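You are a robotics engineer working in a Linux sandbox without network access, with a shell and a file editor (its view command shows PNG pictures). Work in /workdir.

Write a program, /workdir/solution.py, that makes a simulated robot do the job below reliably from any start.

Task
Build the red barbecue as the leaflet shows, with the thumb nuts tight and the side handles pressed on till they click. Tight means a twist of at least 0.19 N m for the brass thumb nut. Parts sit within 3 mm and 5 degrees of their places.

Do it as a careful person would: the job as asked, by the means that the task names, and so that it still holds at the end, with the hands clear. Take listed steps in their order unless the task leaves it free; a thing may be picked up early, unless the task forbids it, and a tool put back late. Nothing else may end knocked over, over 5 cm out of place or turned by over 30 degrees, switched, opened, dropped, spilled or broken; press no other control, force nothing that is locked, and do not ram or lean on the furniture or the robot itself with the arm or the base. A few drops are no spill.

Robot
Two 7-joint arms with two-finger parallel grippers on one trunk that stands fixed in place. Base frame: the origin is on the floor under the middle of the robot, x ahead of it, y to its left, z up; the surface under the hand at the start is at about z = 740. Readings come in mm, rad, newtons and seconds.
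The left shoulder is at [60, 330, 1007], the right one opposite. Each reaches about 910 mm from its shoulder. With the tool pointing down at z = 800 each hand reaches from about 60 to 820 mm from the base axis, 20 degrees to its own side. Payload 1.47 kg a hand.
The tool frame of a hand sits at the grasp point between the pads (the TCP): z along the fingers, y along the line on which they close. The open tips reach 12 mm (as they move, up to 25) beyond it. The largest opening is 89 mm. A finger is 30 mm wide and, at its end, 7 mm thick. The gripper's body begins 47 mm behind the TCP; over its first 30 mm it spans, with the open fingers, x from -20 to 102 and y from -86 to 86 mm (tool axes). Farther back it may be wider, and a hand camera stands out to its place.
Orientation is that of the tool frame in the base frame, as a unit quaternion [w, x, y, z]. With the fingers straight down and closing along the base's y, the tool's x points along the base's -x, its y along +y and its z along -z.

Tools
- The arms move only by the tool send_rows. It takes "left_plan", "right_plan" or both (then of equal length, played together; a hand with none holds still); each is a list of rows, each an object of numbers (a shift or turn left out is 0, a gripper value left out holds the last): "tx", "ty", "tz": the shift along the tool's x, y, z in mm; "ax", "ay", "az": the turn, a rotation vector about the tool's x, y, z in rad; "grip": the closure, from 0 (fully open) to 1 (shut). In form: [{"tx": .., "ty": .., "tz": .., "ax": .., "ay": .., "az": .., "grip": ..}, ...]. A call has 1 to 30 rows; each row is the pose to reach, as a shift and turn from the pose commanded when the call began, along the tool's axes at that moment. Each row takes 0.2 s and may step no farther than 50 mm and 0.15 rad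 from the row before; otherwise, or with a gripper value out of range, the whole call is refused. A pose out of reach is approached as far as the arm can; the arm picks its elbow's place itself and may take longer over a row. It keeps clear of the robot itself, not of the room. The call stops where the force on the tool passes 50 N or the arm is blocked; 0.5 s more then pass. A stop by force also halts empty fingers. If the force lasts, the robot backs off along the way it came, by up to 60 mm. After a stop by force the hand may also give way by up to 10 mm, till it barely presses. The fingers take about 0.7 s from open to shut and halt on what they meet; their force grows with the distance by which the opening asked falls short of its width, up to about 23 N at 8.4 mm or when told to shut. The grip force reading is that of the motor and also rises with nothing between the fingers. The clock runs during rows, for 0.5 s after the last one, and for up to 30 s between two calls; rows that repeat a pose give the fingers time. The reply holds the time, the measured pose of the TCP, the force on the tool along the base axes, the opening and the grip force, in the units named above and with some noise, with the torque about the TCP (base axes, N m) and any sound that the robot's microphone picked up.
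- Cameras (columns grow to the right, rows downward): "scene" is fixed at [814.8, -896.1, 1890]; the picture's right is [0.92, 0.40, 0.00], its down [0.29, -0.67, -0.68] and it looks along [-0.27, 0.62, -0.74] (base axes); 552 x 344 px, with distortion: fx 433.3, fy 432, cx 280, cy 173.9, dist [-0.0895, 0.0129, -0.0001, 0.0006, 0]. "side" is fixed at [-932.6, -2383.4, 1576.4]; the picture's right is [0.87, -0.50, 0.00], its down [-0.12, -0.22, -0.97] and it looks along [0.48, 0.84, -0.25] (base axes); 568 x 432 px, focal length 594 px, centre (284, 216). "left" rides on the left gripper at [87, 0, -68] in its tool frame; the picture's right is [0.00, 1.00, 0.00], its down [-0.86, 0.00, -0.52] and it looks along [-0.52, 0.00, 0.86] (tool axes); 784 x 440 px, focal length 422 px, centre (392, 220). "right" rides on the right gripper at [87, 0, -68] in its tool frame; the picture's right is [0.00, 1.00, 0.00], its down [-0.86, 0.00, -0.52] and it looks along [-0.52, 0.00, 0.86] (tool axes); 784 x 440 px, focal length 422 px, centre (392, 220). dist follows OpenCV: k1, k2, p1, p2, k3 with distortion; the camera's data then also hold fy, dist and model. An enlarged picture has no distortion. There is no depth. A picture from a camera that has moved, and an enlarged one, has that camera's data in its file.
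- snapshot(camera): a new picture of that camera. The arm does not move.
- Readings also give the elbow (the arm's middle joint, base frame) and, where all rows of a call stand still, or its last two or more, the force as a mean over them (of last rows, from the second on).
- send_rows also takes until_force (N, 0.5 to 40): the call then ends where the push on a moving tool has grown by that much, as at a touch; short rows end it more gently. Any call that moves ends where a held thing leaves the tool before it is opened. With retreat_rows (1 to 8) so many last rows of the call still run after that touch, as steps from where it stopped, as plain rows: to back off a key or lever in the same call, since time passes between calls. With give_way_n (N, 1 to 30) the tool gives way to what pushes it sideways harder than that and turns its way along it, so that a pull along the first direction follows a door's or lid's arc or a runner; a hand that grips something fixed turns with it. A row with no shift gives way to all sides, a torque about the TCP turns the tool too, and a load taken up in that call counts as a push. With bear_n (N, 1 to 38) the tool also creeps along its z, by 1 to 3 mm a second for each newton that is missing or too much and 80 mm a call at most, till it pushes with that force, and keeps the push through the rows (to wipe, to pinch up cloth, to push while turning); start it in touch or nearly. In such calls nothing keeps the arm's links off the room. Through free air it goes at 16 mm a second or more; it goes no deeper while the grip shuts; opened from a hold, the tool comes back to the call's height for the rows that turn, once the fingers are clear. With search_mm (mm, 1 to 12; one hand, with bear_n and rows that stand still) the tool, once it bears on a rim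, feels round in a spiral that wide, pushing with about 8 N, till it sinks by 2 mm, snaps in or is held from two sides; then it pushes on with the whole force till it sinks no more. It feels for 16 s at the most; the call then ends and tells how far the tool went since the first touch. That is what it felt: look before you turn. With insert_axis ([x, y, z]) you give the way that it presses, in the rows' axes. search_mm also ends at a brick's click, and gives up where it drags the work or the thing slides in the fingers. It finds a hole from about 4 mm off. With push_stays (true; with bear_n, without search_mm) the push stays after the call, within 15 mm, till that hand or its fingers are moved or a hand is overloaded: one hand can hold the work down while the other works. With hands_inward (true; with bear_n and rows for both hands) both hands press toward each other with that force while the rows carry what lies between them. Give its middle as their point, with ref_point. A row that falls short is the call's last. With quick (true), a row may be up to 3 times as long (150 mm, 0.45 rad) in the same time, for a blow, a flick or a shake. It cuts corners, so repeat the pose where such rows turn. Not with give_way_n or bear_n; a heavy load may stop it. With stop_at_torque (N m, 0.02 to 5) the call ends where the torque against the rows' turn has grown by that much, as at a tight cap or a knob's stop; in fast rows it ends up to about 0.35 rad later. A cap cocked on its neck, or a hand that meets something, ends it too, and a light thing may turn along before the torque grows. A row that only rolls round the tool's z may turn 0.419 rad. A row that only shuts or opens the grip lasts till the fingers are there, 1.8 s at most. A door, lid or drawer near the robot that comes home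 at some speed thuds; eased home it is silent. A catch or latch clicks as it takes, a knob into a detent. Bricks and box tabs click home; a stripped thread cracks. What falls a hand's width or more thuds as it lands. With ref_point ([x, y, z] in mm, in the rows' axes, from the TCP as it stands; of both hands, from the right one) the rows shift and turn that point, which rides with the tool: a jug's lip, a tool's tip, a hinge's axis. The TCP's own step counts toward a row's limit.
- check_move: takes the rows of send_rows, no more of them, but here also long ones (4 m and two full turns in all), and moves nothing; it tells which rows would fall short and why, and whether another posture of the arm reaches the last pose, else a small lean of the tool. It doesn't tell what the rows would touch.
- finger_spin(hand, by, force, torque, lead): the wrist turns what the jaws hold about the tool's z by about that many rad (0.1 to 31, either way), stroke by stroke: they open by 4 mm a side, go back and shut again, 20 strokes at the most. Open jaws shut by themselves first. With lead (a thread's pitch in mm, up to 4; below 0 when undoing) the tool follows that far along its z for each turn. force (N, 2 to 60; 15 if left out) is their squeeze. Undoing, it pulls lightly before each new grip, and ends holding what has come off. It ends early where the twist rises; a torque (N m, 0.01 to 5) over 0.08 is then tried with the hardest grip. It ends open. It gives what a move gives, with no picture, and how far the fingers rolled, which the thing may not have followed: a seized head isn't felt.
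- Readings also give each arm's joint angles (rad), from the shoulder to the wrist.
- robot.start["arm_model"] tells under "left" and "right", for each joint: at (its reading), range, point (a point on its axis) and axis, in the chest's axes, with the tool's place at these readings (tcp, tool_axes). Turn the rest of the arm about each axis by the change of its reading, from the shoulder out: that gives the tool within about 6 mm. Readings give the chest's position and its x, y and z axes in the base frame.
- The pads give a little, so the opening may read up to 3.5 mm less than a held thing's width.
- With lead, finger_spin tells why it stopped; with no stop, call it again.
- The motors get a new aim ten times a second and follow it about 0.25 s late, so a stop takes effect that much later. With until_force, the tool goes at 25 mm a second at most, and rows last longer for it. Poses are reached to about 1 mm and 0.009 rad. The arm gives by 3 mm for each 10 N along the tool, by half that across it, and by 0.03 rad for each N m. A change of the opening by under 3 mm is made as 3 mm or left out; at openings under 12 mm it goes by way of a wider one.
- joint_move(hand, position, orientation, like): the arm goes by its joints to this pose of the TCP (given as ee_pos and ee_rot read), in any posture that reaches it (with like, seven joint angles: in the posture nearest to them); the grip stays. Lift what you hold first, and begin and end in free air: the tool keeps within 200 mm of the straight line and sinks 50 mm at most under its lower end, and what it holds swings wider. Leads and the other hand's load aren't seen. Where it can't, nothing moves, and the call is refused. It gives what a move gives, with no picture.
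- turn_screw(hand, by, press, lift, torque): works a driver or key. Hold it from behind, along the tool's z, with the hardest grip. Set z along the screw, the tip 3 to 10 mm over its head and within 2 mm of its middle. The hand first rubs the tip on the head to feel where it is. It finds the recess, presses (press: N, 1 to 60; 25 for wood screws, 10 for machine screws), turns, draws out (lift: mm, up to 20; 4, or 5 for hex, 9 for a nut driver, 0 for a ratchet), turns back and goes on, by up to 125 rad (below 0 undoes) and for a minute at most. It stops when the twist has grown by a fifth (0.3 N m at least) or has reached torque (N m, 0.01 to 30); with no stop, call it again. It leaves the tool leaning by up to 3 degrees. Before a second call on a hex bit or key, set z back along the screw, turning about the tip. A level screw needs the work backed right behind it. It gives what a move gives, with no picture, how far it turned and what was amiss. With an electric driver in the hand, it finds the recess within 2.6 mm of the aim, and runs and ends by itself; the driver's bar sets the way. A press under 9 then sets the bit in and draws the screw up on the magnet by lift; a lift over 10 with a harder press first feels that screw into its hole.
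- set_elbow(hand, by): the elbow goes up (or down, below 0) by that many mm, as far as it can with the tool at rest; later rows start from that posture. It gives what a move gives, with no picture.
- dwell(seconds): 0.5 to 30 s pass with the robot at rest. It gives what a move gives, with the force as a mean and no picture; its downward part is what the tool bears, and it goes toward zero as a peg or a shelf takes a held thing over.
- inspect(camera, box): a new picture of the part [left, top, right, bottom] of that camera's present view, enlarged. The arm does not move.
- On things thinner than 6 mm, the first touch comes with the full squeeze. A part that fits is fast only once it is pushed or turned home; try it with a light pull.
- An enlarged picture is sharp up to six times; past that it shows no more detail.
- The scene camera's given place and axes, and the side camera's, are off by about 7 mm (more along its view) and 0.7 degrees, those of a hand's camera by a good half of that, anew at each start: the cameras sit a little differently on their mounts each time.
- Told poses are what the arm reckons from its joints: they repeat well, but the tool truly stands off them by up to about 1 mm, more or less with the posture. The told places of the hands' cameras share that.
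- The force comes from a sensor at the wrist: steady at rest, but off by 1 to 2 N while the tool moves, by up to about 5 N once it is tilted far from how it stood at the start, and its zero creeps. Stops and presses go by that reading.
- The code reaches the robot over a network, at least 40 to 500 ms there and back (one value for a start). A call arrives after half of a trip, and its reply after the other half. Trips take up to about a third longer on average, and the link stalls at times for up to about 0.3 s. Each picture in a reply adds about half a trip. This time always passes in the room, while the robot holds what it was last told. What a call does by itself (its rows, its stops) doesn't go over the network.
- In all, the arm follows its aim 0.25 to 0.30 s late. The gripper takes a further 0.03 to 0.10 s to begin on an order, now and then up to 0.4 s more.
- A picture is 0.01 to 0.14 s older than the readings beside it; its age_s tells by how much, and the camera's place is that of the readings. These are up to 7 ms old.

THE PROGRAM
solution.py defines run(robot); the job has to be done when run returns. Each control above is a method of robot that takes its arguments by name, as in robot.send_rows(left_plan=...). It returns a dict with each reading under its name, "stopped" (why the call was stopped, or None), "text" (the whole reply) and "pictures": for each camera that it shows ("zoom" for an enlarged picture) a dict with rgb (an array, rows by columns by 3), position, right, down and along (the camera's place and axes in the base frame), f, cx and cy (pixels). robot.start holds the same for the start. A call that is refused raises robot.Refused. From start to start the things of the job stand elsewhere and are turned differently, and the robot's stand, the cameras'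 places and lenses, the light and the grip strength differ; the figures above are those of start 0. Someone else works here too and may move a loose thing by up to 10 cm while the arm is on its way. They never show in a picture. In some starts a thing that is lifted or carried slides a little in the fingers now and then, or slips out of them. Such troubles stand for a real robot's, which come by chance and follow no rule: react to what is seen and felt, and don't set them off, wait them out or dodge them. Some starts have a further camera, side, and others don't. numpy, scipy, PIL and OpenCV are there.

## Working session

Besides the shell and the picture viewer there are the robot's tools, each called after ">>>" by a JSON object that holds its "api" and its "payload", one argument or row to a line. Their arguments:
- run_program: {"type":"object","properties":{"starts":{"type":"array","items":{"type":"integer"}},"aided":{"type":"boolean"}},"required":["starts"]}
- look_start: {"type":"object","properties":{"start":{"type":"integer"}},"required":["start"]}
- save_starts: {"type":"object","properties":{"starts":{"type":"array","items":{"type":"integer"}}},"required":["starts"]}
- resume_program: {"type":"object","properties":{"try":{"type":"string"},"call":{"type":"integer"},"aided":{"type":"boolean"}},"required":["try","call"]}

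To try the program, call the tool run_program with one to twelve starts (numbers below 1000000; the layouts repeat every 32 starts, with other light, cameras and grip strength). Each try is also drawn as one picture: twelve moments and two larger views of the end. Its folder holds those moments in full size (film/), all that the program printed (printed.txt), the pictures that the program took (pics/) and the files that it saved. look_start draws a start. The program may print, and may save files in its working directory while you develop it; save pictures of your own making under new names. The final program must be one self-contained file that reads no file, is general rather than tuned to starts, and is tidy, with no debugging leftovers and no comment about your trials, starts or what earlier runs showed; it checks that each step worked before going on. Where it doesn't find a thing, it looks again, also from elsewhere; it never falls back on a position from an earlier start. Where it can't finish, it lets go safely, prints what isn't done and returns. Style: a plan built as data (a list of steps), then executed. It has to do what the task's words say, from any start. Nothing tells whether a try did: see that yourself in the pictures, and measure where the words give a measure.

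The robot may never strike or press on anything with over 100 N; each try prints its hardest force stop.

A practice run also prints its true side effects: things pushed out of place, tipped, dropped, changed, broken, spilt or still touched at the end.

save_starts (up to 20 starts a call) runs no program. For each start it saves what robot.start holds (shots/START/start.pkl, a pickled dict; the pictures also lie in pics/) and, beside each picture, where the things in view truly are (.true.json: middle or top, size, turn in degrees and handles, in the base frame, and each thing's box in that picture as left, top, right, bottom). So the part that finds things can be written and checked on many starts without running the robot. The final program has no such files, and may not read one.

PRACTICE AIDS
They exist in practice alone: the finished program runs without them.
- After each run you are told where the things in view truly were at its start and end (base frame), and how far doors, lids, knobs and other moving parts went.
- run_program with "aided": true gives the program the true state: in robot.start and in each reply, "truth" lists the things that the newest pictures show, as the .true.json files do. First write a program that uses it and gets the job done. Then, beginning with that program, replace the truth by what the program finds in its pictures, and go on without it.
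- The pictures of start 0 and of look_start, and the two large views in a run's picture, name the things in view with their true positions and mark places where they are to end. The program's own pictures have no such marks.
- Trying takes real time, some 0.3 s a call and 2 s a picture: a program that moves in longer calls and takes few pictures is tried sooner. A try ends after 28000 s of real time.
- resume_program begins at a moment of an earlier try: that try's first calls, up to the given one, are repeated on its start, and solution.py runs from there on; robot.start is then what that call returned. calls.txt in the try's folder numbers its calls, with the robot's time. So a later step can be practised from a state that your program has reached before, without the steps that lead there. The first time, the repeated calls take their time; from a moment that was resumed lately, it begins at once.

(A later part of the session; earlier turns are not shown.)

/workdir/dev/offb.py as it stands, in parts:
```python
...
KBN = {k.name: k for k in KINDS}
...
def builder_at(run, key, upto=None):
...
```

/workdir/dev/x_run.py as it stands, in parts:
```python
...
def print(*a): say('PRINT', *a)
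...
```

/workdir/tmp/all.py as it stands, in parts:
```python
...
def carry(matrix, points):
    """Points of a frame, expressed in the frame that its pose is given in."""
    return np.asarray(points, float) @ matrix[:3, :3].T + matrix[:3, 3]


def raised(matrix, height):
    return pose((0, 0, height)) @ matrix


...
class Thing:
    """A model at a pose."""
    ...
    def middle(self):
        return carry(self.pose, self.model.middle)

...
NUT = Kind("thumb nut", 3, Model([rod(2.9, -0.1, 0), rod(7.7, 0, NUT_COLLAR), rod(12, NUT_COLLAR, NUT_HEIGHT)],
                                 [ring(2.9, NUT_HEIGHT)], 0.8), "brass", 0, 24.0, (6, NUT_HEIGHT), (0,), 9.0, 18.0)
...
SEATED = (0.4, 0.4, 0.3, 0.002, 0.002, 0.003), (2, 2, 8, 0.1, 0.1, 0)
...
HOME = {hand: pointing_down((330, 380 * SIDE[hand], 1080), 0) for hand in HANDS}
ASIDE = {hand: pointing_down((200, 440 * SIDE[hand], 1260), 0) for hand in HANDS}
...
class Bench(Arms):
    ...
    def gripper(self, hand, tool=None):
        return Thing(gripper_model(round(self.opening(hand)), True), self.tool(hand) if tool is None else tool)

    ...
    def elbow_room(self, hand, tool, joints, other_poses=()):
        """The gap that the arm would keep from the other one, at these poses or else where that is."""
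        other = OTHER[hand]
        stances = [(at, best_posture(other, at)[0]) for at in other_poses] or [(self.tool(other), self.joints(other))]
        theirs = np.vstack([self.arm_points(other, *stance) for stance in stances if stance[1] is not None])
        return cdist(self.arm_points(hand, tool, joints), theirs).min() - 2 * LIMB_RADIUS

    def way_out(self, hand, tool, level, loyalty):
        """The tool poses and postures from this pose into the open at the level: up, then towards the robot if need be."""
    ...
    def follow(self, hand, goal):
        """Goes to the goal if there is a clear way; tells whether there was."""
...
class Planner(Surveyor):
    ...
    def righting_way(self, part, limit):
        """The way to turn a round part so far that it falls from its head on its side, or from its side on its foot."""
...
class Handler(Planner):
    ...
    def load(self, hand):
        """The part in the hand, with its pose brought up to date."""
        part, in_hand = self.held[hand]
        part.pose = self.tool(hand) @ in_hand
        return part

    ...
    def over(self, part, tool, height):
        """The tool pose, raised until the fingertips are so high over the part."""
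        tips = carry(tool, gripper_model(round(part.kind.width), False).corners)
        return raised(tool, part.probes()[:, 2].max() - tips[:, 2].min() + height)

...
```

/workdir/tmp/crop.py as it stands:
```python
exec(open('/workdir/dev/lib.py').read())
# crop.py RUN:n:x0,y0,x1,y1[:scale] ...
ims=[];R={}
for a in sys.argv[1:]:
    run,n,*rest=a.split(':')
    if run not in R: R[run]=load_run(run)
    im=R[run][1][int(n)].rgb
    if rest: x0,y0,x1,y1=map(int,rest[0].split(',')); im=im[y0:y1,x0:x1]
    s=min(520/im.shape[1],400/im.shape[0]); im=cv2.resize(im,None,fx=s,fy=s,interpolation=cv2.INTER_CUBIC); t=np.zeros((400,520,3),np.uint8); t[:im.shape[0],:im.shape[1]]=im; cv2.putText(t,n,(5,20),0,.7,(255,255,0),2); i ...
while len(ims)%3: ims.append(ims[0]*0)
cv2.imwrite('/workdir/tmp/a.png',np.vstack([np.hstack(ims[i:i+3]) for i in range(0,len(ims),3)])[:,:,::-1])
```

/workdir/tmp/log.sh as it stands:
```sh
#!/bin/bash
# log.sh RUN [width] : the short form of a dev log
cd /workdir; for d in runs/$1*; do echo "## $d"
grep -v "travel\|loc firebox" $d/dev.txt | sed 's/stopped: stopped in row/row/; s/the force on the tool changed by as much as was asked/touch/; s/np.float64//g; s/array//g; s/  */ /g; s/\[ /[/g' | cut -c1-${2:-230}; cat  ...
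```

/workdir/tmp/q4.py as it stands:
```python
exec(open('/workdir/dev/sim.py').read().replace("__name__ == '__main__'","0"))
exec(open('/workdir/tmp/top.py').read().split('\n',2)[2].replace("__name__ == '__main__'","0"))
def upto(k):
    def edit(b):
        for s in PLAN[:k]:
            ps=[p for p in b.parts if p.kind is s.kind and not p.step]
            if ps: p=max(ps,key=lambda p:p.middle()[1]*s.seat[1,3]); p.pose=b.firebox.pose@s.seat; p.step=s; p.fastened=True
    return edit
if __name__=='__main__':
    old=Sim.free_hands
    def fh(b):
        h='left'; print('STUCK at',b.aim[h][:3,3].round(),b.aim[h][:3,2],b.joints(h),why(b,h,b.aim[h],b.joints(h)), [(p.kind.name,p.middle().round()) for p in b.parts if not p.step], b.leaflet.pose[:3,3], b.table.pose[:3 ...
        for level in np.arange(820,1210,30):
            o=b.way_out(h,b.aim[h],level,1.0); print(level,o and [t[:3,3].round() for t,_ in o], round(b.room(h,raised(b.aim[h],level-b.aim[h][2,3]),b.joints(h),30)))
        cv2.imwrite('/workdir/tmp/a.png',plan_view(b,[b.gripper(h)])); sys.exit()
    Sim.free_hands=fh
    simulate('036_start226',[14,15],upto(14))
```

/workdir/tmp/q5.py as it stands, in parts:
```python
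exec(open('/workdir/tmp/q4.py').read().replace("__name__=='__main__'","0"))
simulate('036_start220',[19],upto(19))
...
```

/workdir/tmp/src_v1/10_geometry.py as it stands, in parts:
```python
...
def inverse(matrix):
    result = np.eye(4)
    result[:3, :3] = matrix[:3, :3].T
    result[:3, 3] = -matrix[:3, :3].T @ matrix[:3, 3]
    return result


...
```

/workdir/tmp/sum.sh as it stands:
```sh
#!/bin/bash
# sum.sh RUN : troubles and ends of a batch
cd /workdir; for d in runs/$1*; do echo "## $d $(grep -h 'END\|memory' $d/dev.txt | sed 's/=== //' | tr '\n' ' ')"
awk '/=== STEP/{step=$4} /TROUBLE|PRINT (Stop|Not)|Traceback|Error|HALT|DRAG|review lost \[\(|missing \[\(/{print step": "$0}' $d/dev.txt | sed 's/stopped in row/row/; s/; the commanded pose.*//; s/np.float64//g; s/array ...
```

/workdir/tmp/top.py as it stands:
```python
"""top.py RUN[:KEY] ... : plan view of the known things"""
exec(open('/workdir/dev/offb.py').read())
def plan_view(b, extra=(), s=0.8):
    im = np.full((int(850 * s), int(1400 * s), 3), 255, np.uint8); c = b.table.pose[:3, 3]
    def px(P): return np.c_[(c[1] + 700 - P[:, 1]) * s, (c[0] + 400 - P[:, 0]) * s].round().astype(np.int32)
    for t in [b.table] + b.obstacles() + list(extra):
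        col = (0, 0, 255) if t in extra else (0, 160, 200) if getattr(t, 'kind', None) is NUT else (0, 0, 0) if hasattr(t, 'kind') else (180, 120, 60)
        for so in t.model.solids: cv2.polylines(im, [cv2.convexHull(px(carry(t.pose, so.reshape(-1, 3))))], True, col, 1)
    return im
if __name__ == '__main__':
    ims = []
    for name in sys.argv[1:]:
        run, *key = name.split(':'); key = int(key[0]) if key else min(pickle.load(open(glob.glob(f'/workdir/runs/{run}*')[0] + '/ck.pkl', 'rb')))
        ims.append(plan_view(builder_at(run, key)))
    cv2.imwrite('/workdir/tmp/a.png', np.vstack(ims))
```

```bash
cd /workdir; tmp/sum.sh 037 170 22
```

```text
## runs/037_start230 [959] END t 2178 cpu 423 real 2577 [961] memory 392 
3: [130] WAY right cost 1.96 lean 0.00 from [ 320. -460. 754.] tilt 0.00 to [341. 1. 740.] HALT
4: [204] WAY right cost 3.04 lean 0.11 from [ 273. -152. 744.] tilt 0.70 to [341. 1. 740.] HALT
5: [277] WAY right cost 6.03 lean 1.14 from [ 209. -416. 755.] tilt 3.14 to [ 244. -253. 756.] HALT
5: [296] WAY right cost 2.66 lean 1.06 from [ 242. -235. 753.] tilt 1.58 to [ 390. -173. 742.] HALT
5: [314] WAY left cost 6.53 lean 1.14 from [ 391. -170. 757.] tilt 3.14 to [ 237. -245. 756.] HALT
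5: [345] WAY right cost 2.20 lean 1.13 from [ 235. -249. 752.] tilt 1.54 to [ 390. -173. 742.] HALT
5: [356] T the right : row 20 (right hand): the held thing left the tool
18: [740] T the right hand was stopped: out of reach
18: [772] T the fingers met something on their way round the rack post
18: [814] missing [('rack post', 1)]
18: [846] missing [('rack post', 1)]
18: [893] T no hand can take a rack post to its place
## runs/037_start239 [891] END t 1990 cpu 216 real 2352 [893] memory 325 
3: [142] WAY right cost 2.64 lean 0.00 from [ 280. -500. 740.] tilt 0.00 to [ 389. -221. 740.] HALT
5: [275] WAY right cost 6.21 lean 1.14 from [ 190. -466. 756.] tilt 3.14 to [ 243. -229. 756.] HALT
5: [294] WAY right cost 2.60 lean 1.09 from [ 242. -231. 753.] tilt 1.53 to [ 241. -221. 742.] HALT
10: [482] T the right : stopped (right hand): the held thing left the tool
13: [614] T the fingers met something on their way round the grate
16: [723] T the right : row 4 (right hand): the held thing left the tool
19: [840] T the right : row 4 (right hand): the held thing left the tool
19: [859] WAY left cost 0.34 lean 0.00 from [303. 86. 740.] tilt 0.00 to [277. 71. 740.] DRAG
## runs/037_start245 [818] END t 2289 cpu 1349 real 3366 [819] memory 303 
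: [46] missing [('grate', 1)]
0: [86] T the left : row 5 (left hand): the held thing left the tool
3: [205] T the fingers didn't close on the thumb nut
3: [226] WAY right cost 1.82 lean 0.00 from [ 607. -193. 740.] tilt 0.00 to [ 368. -123. 740.] HALT
3: [229] T the thumb nut isn't where it was
3: [254] WAY right cost 1.93 lean 0.00 from [ 372. -406. 754.] tilt 0.00 to [ 368. -123. 740.] HALT
3: [319] T turning the nut was stopped: row 4 (left hand): the held thing left the tool
3: [345] T turning the nut was stopped: row 3 (left hand): the held thing left the tool
3: [369] T turning the nut was stopped: row 18 (left hand): the held thing left the tool
3: [394] T turning the nut was stopped: row 18 (left hand): the held thing left the tool
4: [426] WAY right cost 5.87 lean 1.14 from [ 328. -502. 757.] tilt 3.14 to [ 336. -172. 756.] HALT
4: [446] WAY right cost 2.87 lean -0.22 from [ 334. -172. 752.] tilt 1.52 to [ 366. -148. 742.] HALT
4: [517] T turning the nut was stopped: row 19 (left hand): the held thing left the tool
4: [543] T turning the nut was stopped: row 5 (left hand): the held thing left the tool
4: [567] T turning the nut was stopped: row 17 (left hand): the held thing left the tool
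5: [599] T no hand can take a thumb nut to its place
5: [619] T no hand can take a thumb nut to its place
5: [637] T no hand can take a thumb nut to its place
5: [655] T no hand can take a thumb nut to its place
5: [672] T no hand can take a thumb nut to its place
5: [690] T no hand can take a thumb nut to its place
5: [710] T no hand can take a thumb nut to its place
## runs/037_start250 [752] END t 1731 cpu 187 real 2035 [754] memory 291 
3: [132] WAY right cost 1.87 lean -0.10 from [ 506. -622. 740.] tilt 0.00 to [ 294. -101. 740.] HALT
3: [157] T the fingers didn't close on the thumb nut
5: [290] WAY left cost 7.20 lean 1.04 from [ 382. -256. 757.] tilt 3.14 to [ 286. -346. 756.] HALT
5: [303] T the left arm has no clear way to [ 370. -253. 812.]
5: [320] WAY right cost 7.20 lean 1.14 from [ 382. -257. 756.] tilt 3.14 to [ 286. -346. 756.] HALT
5: [339] WAY right cost 3.73 lean 1.18 from [ 285. -343. 751.] tilt 1.49 to [ 294. -101. 740.] HALT
## runs/037_start251 [734] END t 1897 cpu 152 real 2069 [736] memory 294 
3: [146] WAY right cost 2.12 lean 0.00 from [ 580. -267. 748.] tilt 0.00 to [ 340. -223. 740.] HALT
5: [284] WAY right cost 3.18 lean -0.60 from [ 448. -552. 740.] tilt 0.00 to [ 389. -272. 740.] HALT
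10: [470] T the fingers met something on their way round the heat tent
## runs/037_start252 [731] END t 1789 cpu 157 real 2018 [733] memory 285 
1: [85] T the burner isn't where it should be
4: [237] WAY right cost 1.87 lean -0.10 from [ 475. -425. 740.] tilt 0.00 to [510. -98. 740.] HALT
15: [589] WAY left cost 1.37 lean 0.75 from [833. 644. 740.] tilt 0.00 to [703. 609. 740.] DRAG
19: [699] WAY right cost 0.71 lean 0.00 from [263. 180. 740.] tilt 0.00 to [241. 159. 740.] DRAG
## runs/037_start253 [716] END t 1746 cpu 163 real 1963 [718] memory 291 
3: [133] WAY right cost 2.07 lean -0.20 from [ 492. -515. 740.] tilt 0.00 to [ 294. -148. 740.] HALT
4: [206] WAY right cost 2.22 lean -0.20 from [ 434. -390. 754.] tilt 0.00 to [ 294. -148. 740.] HALT
5: [281] WAY right cost 2.78 lean 1.01 from [ 285. -462. 752.] tilt 1.53 to [ 318. -199. 742.] HALT
15: [576] WAY left cost 0.75 lean 0.50 from [825. 358. 740.] tilt 0.00 to [752. 377. 740.] DRAG
19: [685] WAY left cost 0.30 lean 0.00 from [334. 74. 740.] tilt 0.00 to [305. 67. 740.] DRAG
## runs/037_start254 [608] END t 1725 cpu 271 real 1902 [610] memory 291 
3: [134] WAY right cost 2.63 lean 0.03 from [ 359. -492. 745.] tilt 0.65 to [ 367. -222. 740.] HALT
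4: [210] WAY right cost 3.44 lean -0.60 from [ 306. -497. 740.] tilt 0.00 to [ 367. -222. 740.] HALT
5: [287] WAY left cost 6.08 lean 1.14 from [ 259. -183. 756.] tilt 3.14 to [ 287. -247. 756.] HALT
5: [298] T the left arm has no clear way to [ 245. -183. 810.]
5: [315] WAY left cost 6.08 lean 1.14 from [ 259. -183. 756.] tilt 3.14 to [ 287. -247. 756.] HALT
5: [325] T the left arm has no clear way to [ 245. -183. 810.]
5: [340] WAY left cost 6.08 lean 1.14 from [ 259. -183. 755.] tilt 3.14 to [ 287. -247. 756.] HALT
5: [350] T the left arm has no clear way to [ 244. -183. 810.]
5: [365] WAY left cost 6.08 lean 1.14 from [ 259. -183. 755.] tilt 3.14 to [ 287. -247. 756.] HALT
5: [375] T the left arm has no clear way to [ 244. -183. 809.]
5: [390] WAY left cost 6.08 lean 1.14 from [ 259. -183. 756.] tilt 3.14 to [ 287. -247. 756.] HALT
5: [400] T the left arm has no clear way to [ 245. -183. 810.]
5: [415] WAY left cost 6.08 lean 1.14 from [ 259. -183. 755.] tilt 3.14 to [ 287. -247. 756.] HALT
5: [425] T the left arm has no clear way to [ 244. -183. 809.]
5: [440] WAY left cost 6.08 lean 1.14 from [ 259. -184. 755.] tilt 3.14 to [ 287. -247. 756.] HALT
5: [450] T the left arm has no clear way to [ 245. -184. 809.]
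5: [465] WAY left cost 6.08 lean 1.14 from [ 259. -183. 756.] tilt 3.14 to [ 287. -247. 756.] HALT
5: [475] T the left arm has no clear way to [ 244. -183. 810.]
5: [490] WAY left cost 6.08 lean 1.14 from [ 259. -183. 756.] tilt 3.14 to [ 287. -247. 756.] HALT
5: [500] T the left arm has no clear way to [ 244. -183. 810.]
5: [515] WAY left cost 6.08 lean 1.14 from [ 259. -183. 755.] tilt 3.14 to [ 287. -247. 756.] HALT
5: [525] T the left arm has no clear way to [ 244. -183. 809.]
## runs/037_start255 [675] END t 1506 cpu 137 real 1752 [677] memory 278 
3: [132] WAY right cost 1.86 lean 0.00 from [ 312. -513. 740.] tilt 0.00 to [316. -74. 740.] HALT
7: [350] WAY left cost 0.53 lean 0.00 from [317. 110. 740.] tilt 0.00 to [302. 114. 740.] DRAG
## runs/037_start256 [846] END t 2319 cpu 233 real 2463 [848] memory 337 
0: [62] T the burner isn't where it should be
14: [587] T the side handle doesn't sit in its seat
14: [612] T the fingers met something on their way round the side handle
14: [640] T the side handle doesn't sit in its seat
14: [666] T the fingers met something on their way round the side handle
15: [696] WAY left cost 0.76 lean 0.50 from [758. 639. 740.] tilt 0.00 to [693. 602. 740.] DRAG
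19: [814] WAY right cost 1.04 lean -0.25 from [292. 215. 740.] tilt 0.00 to [263. 163. 740.] DRAG
```

```bash
cd /workdir && tmp/log.sh 037_start245 190 | sed -n '/STEP 3/,$p' | grep -v "misfit\|missing \[\]\|review lost \[\]" | head -130
```

```text
[182] === STEP 3 left thumb nut t 369 cpu 61 real 454
[187] fit_nut 0.71/0.70 [327.7 -502. 756.7] tilt 3.14
[187] CONFIRM thumb nut True [185, 187] from [330. -497. 748.] to [328. -502. 749.] tilt 3.14 cpu 3
[191] fit_nut 0.81/0.81 [371.4 -406.4 753.3] tilt 0.00
[191] CONFIRM thumb nut True [189, 191] from [372. -406. 761.] to [371. -406. 761.] tilt 0.00 cpu 3
[195] fit_nut 0.56/0.54 [583.3 -200.4 746.7] tilt 0.33
[195] CONFIRM thumb nut True [193, 195] from [579. -201. 748.] to [581. -201. 754.] tilt 0.33 cpu 4
[195] WAY left cost 0.72 lean 0.06 from [583. -200. 747.] tilt 0.33 to [701. 193. 799.] direct
[202] loc thumb nut [202] 0.49/0.46 moved [-0.7 -4.8 -0.1 -0.1 0.8 3.1]
[205] === TROUBLE the fingers didn't close on the thumb nut t 416 cpu 72 real 498
[205] PRINT Trying again, because the fingers didn't close on the thumb nut.
[226] fit_nut 0.50/0.45 [607. -192.8 742.9] tilt 0.00
[226] CONFIRM thumb nut True [223, 226] from [597. -197. 752.] to [607. -193. 748.] tilt 0.00 cpu 4
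[226] === STEP 3 left thumb nut t 456 cpu 78 real 547
[226] WAY right cost 1.82 lean 0.00 from [607. -193. 740.] tilt 0.00 to [368. -123. 740.] HALT
[229] loc thumb nut [229] 0.05/0.04 moved [0.6 0.3 0.1 0. 0. 0.8]
[229] === TROUBLE the thumb nut isn't where it was t 473 cpu 88 real 568
[229] PRINT Trying again, because the thumb nut isn't where it was.
[250] fit_nut 0.08/0.03 [600.8 -200.4 748.6] tilt 1.67
[250] CONFIRM thumb nut False [247, 250] from [607. -193. 748.] to [607. -193. 748.] tilt 0.00 cpu 4
[254] fit_nut 0.67/0.68 [647.1 -111.8 740.2] tilt 0.00
[254] CONFIRM thumb nut True [252, 254] from [649. -119. 744.] to [647. -112. 748.] tilt 0.00 cpu 4
[254] === STEP 3 left thumb nut t 518 cpu 98 real 622
[254] WAY right cost 1.93 lean 0.00 from [372. -406. 754.] tilt 0.00 to [368. -123. 740.] HALT
[257] loc thumb nut [257] 0.83/0.80 moved [-0.9 0.2 -0.5 -0.1 -0.4 -4.4]
[261] took F [0.4 0.7 -0.2] w 24.7
[267] === STEP 3 left thumb nut t 561 cpu 112 real 671
[267] WAY left cost 0.95 lean 0.00 from [368. -123. 740.] tilt 0.00 to [701. 193. 799.] direct
[275] loc thumb nut [275] 0.79/0.76 moved [0.5 -0.3 -0.4 0.4 0.1 -0.2]
[279] took F [0. 0.1 -0.2] w 24.7
[284] loc thumb nut [282, 284] 0.79/0.77 moved [0.2 0.7 -0.7 -1.2 12.2 -0. ]
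[289] loc thumb nut [288, 289] 0.85/0.83 moved [-0.5 0.4 0.5 -0. -6.5 0. ]
[291] thread None F [1.5 1.5 0.8] w 24.7 834.5
[318] send_rows row 4 (left hand): the held thing left the tool | ('T', [0.03, -0.01, -0.03], ([-0.2, -0.2, 1.2]), 0.0)
[319] === TROUBLE turning the nut was row 4 (left hand): the held thing left the tool; the commanded pose is now the measured one t 793 cpu 115 real 921
[319] PRINT Trying again, because turning the nut was row 4 (left hand): the held thing left the tool; the commanded pose is now the measured one.
[338] fit_nut 0.85/0.83 [700.5 192.3 798.2] tilt 0.00
[338] CONFIRM thumb nut True [336, 338] from [702. 192. 812.] to [700. 192. 806.] tilt 0.00 cpu 4
[338] === STEP 3 left thumb nut t 824 cpu 121 real 954
[344] send_rows row 3 (left hand): the held thing left the tool | ('T', [0.01, 0.0, -0.03], ([0. , -0.1, 1. ]), 0.0)
[345] === TROUBLE turning the nut was row 3 (left hand): the held thing left the tool; the commanded pose is now the measured one t 841 cpu 121 real 968
[345] PRINT Trying again, because turning the nut was row 3 (left hand): the held thing left the tool; the commanded pose is now the measured one.
[362] fit_nut 0.83/0.79 [700.4 192.3 798.2] tilt 0.00
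[362] CONFIRM thumb nut True [360, 362] from [700. 192. 806.] to [700. 192. 806.] tilt 0.00 cpu 4
[362] === STEP 3 left thumb nut t 869 cpu 127 real 1002
[368] send_rows row 18 (left hand): the held thing left the tool | ('T', [-0.01, 0.0, -0.03], ([-0.2, -0.1, 1.2]), 0.0)
[369] === TROUBLE turning the nut was row 18 (left hand): the held thing left the tool; the commanded pose is now the measured one t 890 cpu 127 real 1021
[369] PRINT Trying again, because turning the nut was row 18 (left hand): the held thing left the tool; the commanded pose is now the measured one.
[386] fit_nut 0.83/0.81 [700. 192.6 798.2] tilt 0.00
[386] CONFIRM thumb nut True [384, 386] from [700. 192. 806.] to [700. 193. 806.] tilt 0.00 cpu 4
[386] === STEP 3 left thumb nut t 922 cpu 133 real 1053
[393] send_rows row 18 (left hand): the held thing left the tool | ('T', [-0.01, -0.01, -0.02], ([0.2, -0.9, 2. ]), 0.0)
[394] === TROUBLE turning the nut was row 18 (left hand): the held thing left the tool; the commanded pose is now the measured one t 951 cpu 133 real 1079
[394] PRINT Trying again, because turning the nut was row 18 (left hand): the held thing left the tool; the commanded pose is now the measured one.
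[411] fit_nut 0.83/0.80 [700.3 192.4 798.2] tilt 0.00
[411] CONFIRM thumb nut True [409, 411] from [700. 193. 806.] to [700. 192. 806.] tilt 0.00 cpu 3
[411] === STEP 3 left thumb nut t 979 cpu 138 real 1108
[417] send_rows row 4 (left hand): the torque grew by the amount asked | ('T', [0.03, 0.01, -0.19], ([0. , -0.9, 0.2]), 23.9)
[420] send_rows row 6 (left hand): the torque grew by the amount asked | ('T', [-0.01, 0.01, -0.18], ([-0.4, 0.3, 0.5]), 23.9)
[424] screwed F [0.2 -0.1 0.3] w 29.3 t 1010.9
[426] loc thumb nut [426] 0.87/0.85 moved [-0.2 0.1 -0.1 0. -0.1 0. ]
[426] === STEP 4 middle thumb nut t 1013 cpu 139 real 1135
[426] WAY right cost 5.87 lean 1.14 from [328. -502. 757.] tilt 3.14 to [336. -172. 756.] HALT
[429] loc thumb nut [429] 0.71/0.70 moved [-0.9 -0.8 0.6 1.1 0.4 1.4]
[433] took F [0.8 -0.2 0.1] w 24.7
[439] === STEP 4 middle thumb nut t 1068 cpu 239 real 1284
[446] fit_nut 0.62/0.61 [334.4 -171.5 752.2] tilt 1.52
[446] CONFIRM thumb nut True [443, 446] from [344. -172. 754.] to [342. -171. 753.] tilt 1.52 cpu 3
[446] WAY right cost 2.87 lean -0.22 from [334. -172. 752.] tilt 1.52 to [366. -148. 742.] HALT
[450] loc thumb nut [450] 0.81/0.80 moved [-1.7 0.4 -0.8 -0. 0.7 -8.2]
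[454] took F [0.4 0.2 -0.6] w 24.3
[455] REFUSED joint_move was refused: it found no way there; nothing moved
[460] === STEP 4 middle thumb nut t 1125 cpu 255 real 1345
[466] fit_nut 0.78/0.78 [365.2 -147.4 739.7] tilt 0.00
[466] CONFIRM thumb nut True [463, 466] from [368. -148. 750.] to [365. -147. 748.] tilt 0.00 cpu 3
[466] WAY left cost 1.08 lean 0.00 from [365. -147. 740.] tilt 0.00 to [702. 74. 799.] direct
[474] loc thumb nut [474] 0.77/0.75 moved [0. -0.2 -0.3 0.2 0. -0.3]
[478] took F [-0.1 -0.1 -0.2] w 24.3
[483] loc thumb nut [481, 483] 0.76/0.76 moved [0.6 0. 0.9 -0.2 12.2 0.2]
[488] loc thumb nut [487, 488] 0.82/0.76 moved [0.2 0.2 -0.3 0. -6. 0. ]
[490] thread None F [0. 0. -0.1] w 24.7 835.5
[516] send_rows row 19 (left hand): the held thing left the tool | ('T', [-0.04, 0.09, -0.04], ([0.1, 0.2, 1.3]), 0.0)
[517] === TROUBLE turning the nut was row 19 (left hand): the held thing left the tool; the commanded pose is now the measured one t 1375 cpu 261 real 1591
[517] PRINT Trying again, because turning the nut was row 19 (left hand): the held thing left the tool; the commanded pose is now the measured one.
[536] fit_nut 0.78/0.79 [700.3 74.2 797.9] tilt 0.00
[536] CONFIRM thumb nut True [533, 536] from [702. 74. 812.] to [700. 74. 806.] tilt 0.00 cpu 4
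[536] === STEP 4 middle thumb nut t 1409 cpu 267 real 1624
[542] send_rows row 5 (left hand): the held thing left the tool | ('T', [-0.03, 0.05, -0.04], ([0.8, 0. , 1.7]), 0.0)
[543] === TROUBLE turning the nut was row 5 (left hand): the held thing left the tool; the commanded pose is now the measured one t 1429 cpu 267 real 1639
[543] PRINT Trying again, because turning the nut was row 5 (left hand): the held thing left the tool; the commanded pose is now the measured one.
[559] fit_nut 0.77/0.78 [700.6 74.3 797.9] tilt 0.00
[559] CONFIRM thumb nut True [557, 559] from [700. 74. 806.] to [701. 74. 806.] tilt 0.00 cpu 3
[559] === STEP 4 middle thumb nut t 1458 cpu 272 real 1668
[566] send_rows row 17 (left hand): the held thing left the tool | ('T', [-0.03, 0.07, -0.03], ([1.2, 0. , 2.9]), 0.0)
[567] === TROUBLE turning the nut was row 17 (left hand): the held thing left the tool; the commanded pose is now the measured one t 1487 cpu 272 real 1692
[567] PRINT Trying again, because turning the nut was row 17 (left hand): the held thing left the tool; the commanded pose is now the measured one.
[585] fit_nut 0.83/0.81 [700.4 74.4 798.1] tilt 0.00
[585] CONFIRM thumb nut True [583, 585] from [701. 74. 806.] to [700. 74. 806.] tilt 0.00 cpu 3
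[585] === STEP 4 middle thumb nut t 1517 cpu 277 real 1721
[590] send_rows row 5 (left hand): the torque grew by the amount asked | ('T', [-0.04, 0.1, -0.13], ([0.3, -0.1, 0.8]), 24.7)
[593] send_rows row 4 (left hand): the torque grew by the amount asked | ('T', [-0.01, 0.04, -0.2], ([0.6, 0.4, 0.5]), 23.9)
[597] screwed F [0.4 0.3 0.6] w 28.9 t 1546.5
[599] loc thumb nut [599] 0.87/0.84 moved [-0.2 0.1 -0. 0. -0.1 -0. ]
[599] === STEP 5 right thumb nut t 1548 cpu 278 real 1747
[599] === TROUBLE no hand can take a thumb nut to its place t 1548 cpu 375 real 1873
[599] PRINT Trying again, because no hand can take a thumb nut to its place.
[619] fit_nut 0.72/0.72 [647.1 -111.8 740.5] tilt 0.00
[619] CONFIRM thumb nut True [617, 619] from [647. -112. 748.] to [647. -112. 748.] tilt 0.00 cpu 3
[619] === STEP 5 right thumb nut t 1612 cpu 380 real 1920
[619] === TROUBLE no hand can take a thumb nut to its place t 1612 cpu 475 real 2033
[619] PRINT Trying again, because no hand can take a thumb nut to its place.
[637] fit_nut 0.72/0.71 [647.3 -111.9 740.5] tilt 0.00
[637] CONFIRM thumb nut True [635, 637] from [647. -112. 748.] to [647. -112. 748.] tilt 0.00 cpu 4
[637] === STEP 5 right thumb nut t 1672 cpu 480 real 2084
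[637] === TROUBLE no hand can take a thumb nut to its place t 1672 cpu 574 real 2184
[637] PRINT Trying again, because no hand can take a thumb nut to its place.
[655] fit_nut 0.73/0.71 [647. -112.1 740.6] tilt 0.00
[655] CONFIRM thumb nut True [653, 655] from [647. -112. 748.] to [647. -112. 748.] tilt 0.00 cpu 3
[655] === STEP 5 right thumb nut t 1732 cpu 579 real 2228
[655] === TROUBLE no hand can take a thumb nut to its place t 1732 cpu 672 real 2333
[655] PRINT Trying again, because no hand can take a thumb nut to its place.
[672] fit_nut 0.72/0.70 [647.1 -112.2 740.5] tilt 0.00
[672] CONFIRM thumb nut True [670, 672] from [647. -112. 748.] to [647. -112. 748.] tilt 0.00 cpu 3
[672] === STEP 5 right thumb nut t 1793 cpu 678 real 2379
[672] === TROUBLE no hand can take a thumb nut to its place t 1793 cpu 767 real 2470
[672] PRINT Trying again, because no hand can take a thumb nut to its place.
[690] fit_nut 0.73/0.71 [647.3 -111.9 740.5] tilt 0.00
[690] CONFIRM thumb nut True [688, 690] from [647. -112. 748.] to [647. -112. 748.] tilt 0.00 cpu 3
[690] === STEP 5 right thumb nut t 1856 cpu 772 real 2508
[690] === TROUBLE no hand can take a thumb nut to its place t 1856 cpu 861 real 2597
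```

```bash
cd /workdir && cat tmp/tr.py; python3 tmp/tr.py 037_start245 left 315-319; python3 tmp/tr.py 037_start245 left 341-345;  python3 tmp/tr.py 037_start245 left 413-424; python3 tmp/crop.py 037_start245:193 037_start245:195 037_start245:202 037_start245:223 037_start245:226 037_start245:229 037_start245:252 037_start245:254 037_start245:617
```

```text
import sys, pickle, glob, numpy as np
run = glob.glob('/workdir/runs/%s*' % sys.argv[1])[0]
S = pickle.load(open(run + '/state.pkl', 'rb')); hand = sys.argv[2]
want = [n for a in sys.argv[3:] for n in (range(int(a.split('-')[0]), int(a.split('-')[-1]) + 1))]
for n, c, k, r in S['trace']:
    if n in want:
        print(n, c, {a: b for a, b in k.items() if a not in ('position', 'orientation', 'like', 'box', 'insert_axis')}, 't', r.get('time'), r.get(hand + '_ee_pos'), 'F', r.get(hand + '_contact_force'), 'w', r.get(hand + '_gripper_width'), 'g', r.get(hand + '_grasp_force'), (r.get('stopped') or '')[:70], r.get('heard', ''))
315 send_rows {'stop_at_torque': 0.2} t 774.1 [694.4, 188.1, 833.6] F [-0.1, -0.3, 0.0] w 29.6 g 0.2  
316 send_rows {'stop_at_torque': 0.2} t 781.7 [694.6, 187.7, 833.8] F [0.1, 0.0, 0.2] w 29.3 g 0.1  
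317 send_rows {'stop_at_torque': 0.2} t 789.5 [694.1, 187.7, 834.7] F [0.0, -0.1, 0.1] w 29.3 g 0.0  
318 send_rows {'stop_at_torque': 0.2} t 791.6 [693.4, 189.3, 836.1] F [-0.2, -0.2, 1.2] w 0.0 g 19.9 stopped in row 4 (left hand): the held thing left the tool; the comman 
319 send_rows {} t 792.9 [693.3, 189.4, 835.9] F [0.1, -0.1, 0.3] w 28.9 g 0.1  
341 send_rows {} t 833.1 [694.6, 192.4, 868.9] F [0.0, -0.1, 0.2] w 28.9 g 0.1  
342 send_rows {'until_force': 6} t 836.1 [694.5, 192.6, 831.8] F [0.0, 0.1, 0.2] w 28.9 g 0.1  
343 send_rows {} t 837.7 [693.1, 188.1, 834.8] F [0.0, 0.1, 0.2] w 28.9 g 0.2  
344 send_rows {'stop_at_torque': 0.2} t 839.6 [692.4, 189.6, 836.3] F [0.0, -0.1, 1.0] w 0.0 g 22.4 stopped in row 3 (left hand): the held thing left the tool; the comman 
345 send_rows {} t 841.1 [692.3, 189.7, 836.2] F [-0.1, -0.3, 0.1] w 28.9 g 0.0  
413 send_rows {} t 986.6 [694.1, 191.8, 868.8] F [0.2, -0.2, 0.3] w 0.0 g 22.3  
414 send_rows {} t 988.0 [694.7, 192.6, 869.0] F [0.2, -0.2, 0.3] w 28.9 g 0.1  
415 send_rows {'until_force': 6} t 991.0 [693.9, 192.2, 831.7] F [0.2, -0.1, 0.4] w 28.9 g 0.1  
416 send_rows {} t 992.6 [692.7, 189.1, 833.7] F [0.2, -0.2, 0.5] w 28.9 g 0.1  
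417 send_rows {'stop_at_torque': 0.2} t 994.6 [691.8, 190.8, 834.2] F [0.0, -0.9, 0.2] w 23.9 g 28.2 stopped in row 4 (left hand): the torque grew by the amount asked; the 
418 send_rows {} t 995.9 [691.8, 190.8, 834.2] F [0.2, -0.1, 0.2] w 29.3 g 0.0  
419 send_rows {} t 997.3 [694.1, 190.0, 831.5] F [0.1, -0.2, 0.3] w 29.3 g 0.0  
420 send_rows {'stop_at_torque': 0.2} t 999.9 [694.4, 191.3, 831.7] F [-0.4, 0.3, 0.5] w 23.9 g 27.8 stopped in row 6 (left hand): the torque grew by the amount asked; the 
421 send_rows {} t 1001.1 [694.4, 191.3, 831.7] F [0.2, 0.0, 0.5] w 29.3 g 0.0  
422 send_rows {} t 1002.5 [694.4, 190.5, 831.3] F [0.2, 0.0, 0.5] w 29.3 g 0.1  
423 send_rows {} t 1009.3 [694.7, 190.3, 831.1] F [0.1, 0.0, 0.3] w 29.3 g 0.0  
424 send_rows {} t 1010.9 [694.9, 192.0, 831.5] F [0.2, -0.1, 0.3] w 29.3 g 0.0  
```

View /workdir/tmp/a.png

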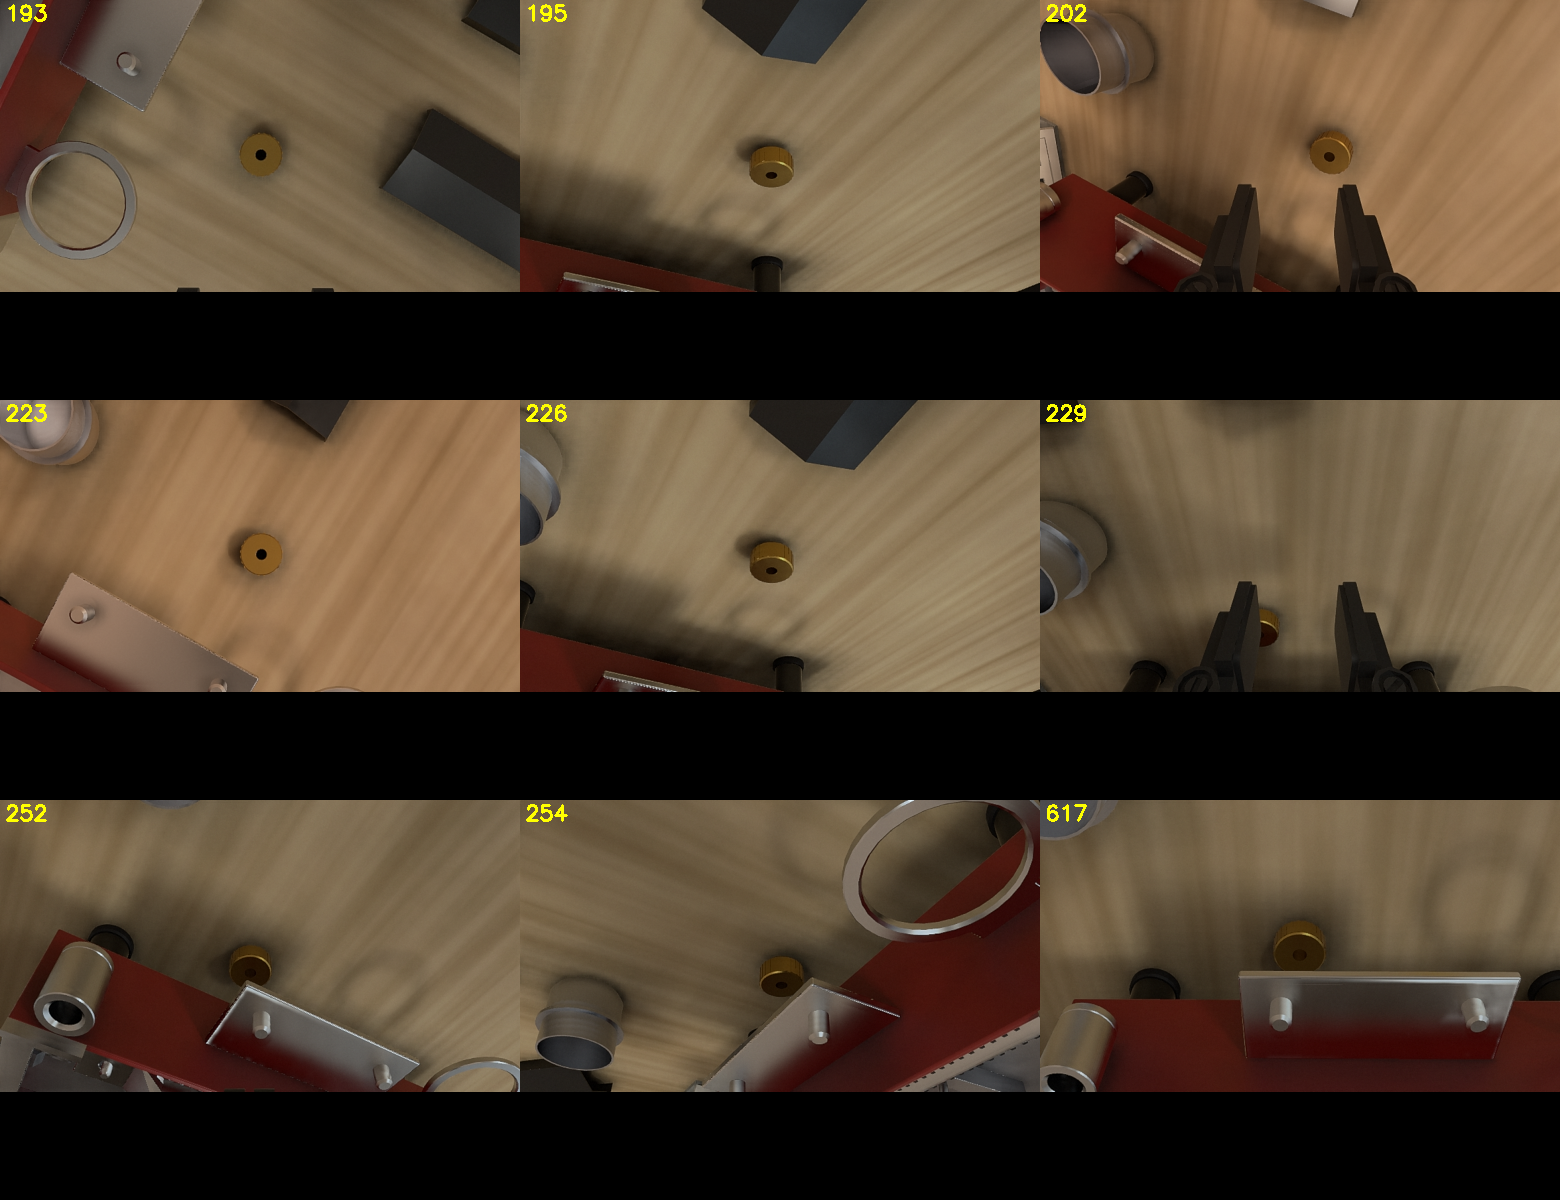

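```bash
cd /workdir && cat > tmp/q6.py <<'EOF'
exec(open('/workdir/dev/offb.py').read())
for d in sorted(glob.glob('/workdir/runs/037*')):
    S=pickle.load(open(d+'/state.pkl','rb')); V={v['n']:v for v in S['views']}
    out=[]
    for f in S['fits']:
        if f['kind']==['thumb nut'] and f['doubt']==SEATED:
            v=V[f['ns'][0]]; c=v['told']@S['mounts'][v['hand']]; M=f['cams'][0]@inverse(c); tip=carry(v['tool'],(0,0,25))
            out.append('%s%d %s z%.1f'%(v['hand'][0],v['n'],(carry(M,tip)-tip).round(1),f['pose'][2,3]))
    print(d[-3:],*out)
for d in sorted(glob.glob('/workdir/runs/037*')):
    S=pickle.load(open(d+'/state.pkl','rb')); V={v['n']:v for v in S['views']}; out=[]
    for c in S['confirms']:
        p=Thing(KBN[c['kind']].model,c['pose']).middle()
        e=[np.linalg.norm(carry(cam@inverse(V[n]['told']@S['mounts'][V[n]['hand']]),p)-p) for n,cam in zip(c['ns'],c['cams'])]
        if max(e)>1.5: out.append('%s %s'%(c['ns'],np.round(e,1)))
    print(d[-3:],len(S['confirms']),*out)
EOF
python3 tmp/q6.py; grep "loc firebox \[19[35]\]\|loc firebox \[22[36]\]" runs/037_start245/dev.txt
```

```text
230 l203 [ 0.2 -0.2  0.4] z798.4 l276 [ 0.  -0.1  0.2] z798.5 l433 [ 0.1 -0.1  0.2] z798.5
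239 l216 [ 0.2 -0.1  0.3] z798.5 r274 [ 0.2  0.2 -0.4] z798.4 l372 [ 0.3 -0.1  0.5] z798.5
245 l426 [0.1 0.  0.1] z798.9 l599 [0.1 0.1 0.4] z798.9
250 l232 [ 0. -0.  0.] z798.3 r289 [-0.1  0.  -0.4] z798.4 r411 [ 0.1 -0.1  0. ] z798.4
251 l222 [ 0.1 -0.1  0.3] z798.4 r283 [ 0. -0.  0.] z798.4 r357 [-0.   0.  -0.1] z798.4
252 l236 [-0.1 -0.  -0.2] z798.2 l312 [-0. -0.  0.] z798.2 r372 [-0.1 -0.   0.3] z798.3
253 l205 [-0.  -0.1 -0.1] z798.4 l280 [-0.  -0.1 -0.1] z798.4 r359 [ 0.2 -0.   0.4] z798.4
254 l209 [0.  0.  0.1] z798.3 l286 [ 0.2 -0.   0.5] z798.4
255 l206 [0.2 0.  0.5] z798.2 r264 [-0.1 -0.2  0.3] z798.2 r322 [ 0.1 -0.   0.3] z798.4
256 l242 [-0.1  0.  -0.3] z798.4 l303 [-0.1 -0.1 -0.3] z798.4 r360 [0.4 0.4 1.1] z798.4
230 17 [312, 314] [1.6 0. ] [761, 763, 765] [0.  2.5 3.1] [787, 789, 791] [ 0.   8.5 16. ] [836, 838, 840] [2.3 0.  6.5] [883, 885, 887] [0.  4.  2.1] [889, 891, 893] [0.  2.6 0. ] [907, 909, 911] [2.3 0.  2.2]
239 9 [497, 499, 501] [0.  0.  2.9] [740, 742, 744] [ 0.  12.9  0.5] [855, 857, 859] [2.7 2.4 1. ]
245 28 [193, 195] [0.5 9.8] [223, 226] [ 0.9 11.7] [247, 250] [0.6 9.3]
250 6
251 4 [144, 146] [ 3.3 10.9] [487, 489, 491] [0.  2.8 3.5]
252 4 [107, 110, 112] [1.7 0.  0. ]
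253 4
254 15
255 3
256 8 [86, 89, 91] [1.  2.7 2. ] [601, 603, 605] [2.1 0.3 2.3] [655, 657, 659] [1.7 0.8 2. ] [682, 684, 686] [1.3 0.7 1.8]
[195]    loc firebox [193] 0.72/0.68 moved [ 0.2 -0.3 -0.   0.  -0.  -1.2]
[195]    loc firebox [195] 0.65/0.61 moved [ 0.4 -9.4  0.  -0.   0.   0.8]
[226]    loc firebox [223] 0.74/0.71 moved [ 0.9  0.1 -0.   0.   0.  -1.8]
[226]    loc firebox [226] 0.64/0.64 moved [-7.5 -8.8  0.  -0.  -0.   0.8]
```

```bash
cd /workdir && tmp/log.sh 037_start254 210 | sed -n '/^\[525\]/,$p' | grep -v "misfit\|missing \[\]\|review lost \[\]" | head -50; tail -5 runs/037_start254/calls.txt | cut -c1-200; grep -n -i "force" runs/037_start254/calls.txt | grep -v until_force | head -5 | cut -c1-300
```

```text
[525] send_rows stopped: None | left hand out of reach, approached as far as the arm can: row 21 (row 21: the arm would meet the other arm; short by 4.0 mm and 0.0 rad)
[525] === TROUBLE the left arm has no clear way to [244. -183. 809.] t 1527 cpu 232 real 1688
[525] PRINT Trying again, because the left arm has no clear way to [244. -183. 809.].
[540] fit_nut 0.68/0.69 [259.2 -183.3 755.5] tilt 3.14
[540] CONFIRM thumb nut True [538, 540] from [261. -184. 747.] to [259. -183. 748.] tilt 3.14 cpu 3
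[540] === STEP 5 right thumb nut t 1551 cpu 237 real 1715
[540] WAY left cost 6.08 lean 1.14 from [259. -183. 755.] tilt 3.14 to [287. -247. 756.] HALT
[542] REFUSED joint_move was refused: it found no way there; nothing moved
[543] send_rows stopped: None | left hand out of reach, approached as far as the arm can: row 12 (row 12: the arm would meet the other arm; short by 14.0 mm and 0.157 rad)
[543] REFUSED joint_move was refused: it found no way there; nothing moved
[545] REFUSED joint_move was refused: it found no way there; nothing moved
[546] send_rows stopped: None | left hand out of reach, approached as far as the arm can: row 3 (row 3: the arm would meet the other arm; short by 11.0 mm and 0.052 rad)
[547] REFUSED joint_move was refused: it found no way there; nothing moved
[548] send_rows stopped: None | left hand out of reach, approached as far as the arm can: row 23 (row 23: the arm would meet the other arm; short by 23.0 mm and 0.07 rad)
[549] REFUSED joint_move was refused: it found no way there; nothing moved
[550] send_rows stopped: None | left hand out of reach, approached as far as the arm can: row 21 (row 21: the arm would meet the other arm; short by 34.0 mm and 0.052 rad)
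[550] === TROUBLE the left arm has no clear way to [245. -183. 810.] t 1594 cpu 247 real 1755
[550] PRINT Trying again, because the left arm has no clear way to [245. -183. 810.].
[565] fit_nut 0.68/0.68 [258.7 -183.4 755.5] tilt 3.14
[565] CONFIRM thumb nut True [563, 565] from [261. -183. 748.] to [259. -183. 748.] tilt 3.14 cpu 3
[565] === STEP 5 right thumb nut t 1618 cpu 252 real 1782
[565] WAY left cost 6.08 lean 1.14 from [259. -183. 755.] tilt 3.14 to [287. -247. 756.] HALT
[570] loc thumb nut [570] 0.68/0.66 moved [-0.2 0.6 1. -0. -0.8 2.2]
[574] took F [0.3 0. -0.5] w 24.8
[576] REFUSED joint_move was refused: it found no way there; nothing moved
[577] send_rows stopped: None | left hand out of reach, approached as far as the arm can: row 11 (row 11: joint 7 at its end (1 is at the shoulder); short by 7.0 mm and 0.105 rad)
[577] REFUSED joint_move was refused: it found no way there; nothing moved
[578] REFUSED joint_move was refused: it found no way there; nothing moved
[579] send_rows stopped: None | left hand out of reach, approached as far as the arm can: row 7 (row 7: joint 6, 7 at its end (1 is at the shoulder); short by 22.0 mm and 0.122 rad)
[579] REFUSED joint_move was refused: it found no way there; nothing moved
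[580] send_rows stopped: None | left hand out of reach, approached as far as the arm can: row 1 (row 1: joint 6, 7 at its end (1 is at the shoulder); short by 13.0 mm and 0.087 rad)
[580] === TROUBLE the left arm has no clear way to [281. -243. 802.] t 1670 cpu 263 real 1845
[580] PRINT Trying again, because the left arm has no clear way to [281. -243. 802.].
[581] send_rows stopped: None | left hand out of reach, approached as far as the arm can: row 2 (row 2: joint 6, 7 at its end (1 is at the shoulder); short by 6.0 mm and 0.0 rad)
[582] joint_move stopped: stopped (left hand): the force on the tool passed its limit at 54 N (the readings are from after the stop) | stops so far: 1, the hardest at 54 N / stopped (left hand): the force on th
[582] TROUBLE IN RECOVERY the left arm was stopped on its way: stopped (left hand): the force on the tool passed its limit at 54 N (the readings are from after the stop); the commanded pose is now the measured 
[608] fit_nut 0.69/0.70 [262.9 -188.3 755. ] tilt 3.14
[608] CONFIRM thumb nut True [606, 608] from [266. -189. 745.] to [263. -188. 747.] tilt 3.14 cpu 3
[608] PRINT Stopping, because the right thumb nut wasn't fitted in 12 tries.
[608] === END t 1725 cpu 271 real 1902
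[610] PRINT Not done: right thumb nut, left flame channel, right flame channel, left heat tent, middle heat tent, right heat tent, right grate, middle grate, left grate, left side handle, right side handle, gre
[610] memory 291
606 1722.0 s inspect
607 1725.2 s joint_move
608 1725.5 s inspect
609 1730.8 s joint_move
610 1733.0 s joint_move
```

```bash
cd /workdir && cat > tmp/q7.py <<'EOF'
exec(open('/workdir/tmp/q4.py').read().replace("__name__=='__main__'","0"))
CK=pickle.load(open('/workdir/runs/037_start254/ck.pkl','rb')); print([(k,v['note'][:12]) for k,v in CK.items()][:14])
b=builder_at('037_start254',315); b.__class__=Sim
p=[p for p in b.parts if p.kind is NUT and not p.step][0]; p.rough=False
t0=time.time(); w=b.righting_way(p,14); print(time.time()-t0,w.hand,w.cost)
tool=w.start@w.hold; p.pose=w.start; goal=b.over(p,tool,30); h=w.hand
b.state[h+'_gripper_width']=34
b.follow('right',ASIDE['right']); b.follow('left',HOME['left'])
print(goal,why(b,h,goal))
for level in np.arange(810,1210,40):
    o=b.way_out(h,goal,level,0.01); print(level,o and [(t[:3,3].round(),round(b.elbow_room(h,t,j))) for t,j in o], why(b,h,raised(goal,level-810)))
cv2.imwrite('/workdir/tmp/a.png',plan_view(b,[b.gripper(h,goal)]))
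EOF
python3 tmp/q7.py | cut -c1-250
```

```text
[(45, 'STEP 0 left '), (70, 'STEP 1 middl'), (98, 'STEP 2 right'), (121, 'STEP 3 left '), (149, 'STEP 3 left '), (210, 'STEP 4 middl'), (224, 'STEP 4 middl'), (287, 'STEP 5 right'), (298, 'TROUBLE the '), (315, 'STEP 5 right'), (325, 'TROUBLE the '),
4.874706745147705 left 6.084064329885054
[[   0.42    0.      0.91  244.55]
 [  -0.     -1.      0.   -183.09]
 [   0.91   -0.     -0.42  809.71]
 [   0.      0.      0.      1.  ]] ('strain 0.11', [('thumb nut', 25), ('pedestal', 23)], 'limb', [], 'off', 261)
810 [(array([ 245., -183.,  810.]), 261), (array([ 245., -183.,  810.]), 261)] ('strain 0.11', [('thumb nut', 25), ('pedestal', 23)], 'limb', [], 'off', 261)
850 [(array([ 245., -183.,  850.]), 226), (array([ 245., -183.,  850.]), 226)] ('strain 0.13', [('pedestal', 23)], 'limb', [], 'off', 227)
890 [(array([ 245., -183.,  890.]), 192), (array([ 245., -183.,  890.]), 192)] ('strain 0.15', [('pedestal', 23)], 'limb', [], 'off', 192)
930 [(array([ 245., -183.,  930.]), 159), (array([ 245., -183.,  930.]), 159)] ('strain 0.17', [('pedestal', 23)], 'limb', [], 'off', 159)
970 [(array([ 245., -183.,  970.]), 128), (array([ 245., -183.,  970.]), 128)] ('strain 0.13', [('pedestal', 23)], 'limb', [], 'off', 129)
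1010 [(array([ 245., -183., 1010.]), 101), (array([ 245., -183., 1010.]), 101)] ('strain 0.09', [('pedestal', 23)], 'limb', [], 'off', 101)
1050 [(array([ 245., -183., 1050.]), 77), (array([ 245., -183., 1050.]), 77)] ('strain 0.08', [('pedestal', 26)], 'limb', [], 'off', 77)
1090 [(array([ 245., -183., 1090.]), 59), (array([ 245., -183., 1090.]), 59)] ('strain 0.08', [], 'limb', [], 'off', 59)
1130 [(array([ 245., -183., 1130.]), 48), (array([ 245., -183., 1130.]), 48)] ('strain 0.07', [], 'limb', [], 'off', 48)
1170 [(array([ 245., -183., 1170.]), 40), (array([ 245., -183., 1170.]), 40)] ('strain 0.06', [], 'limb', [], 'off', 40)
```

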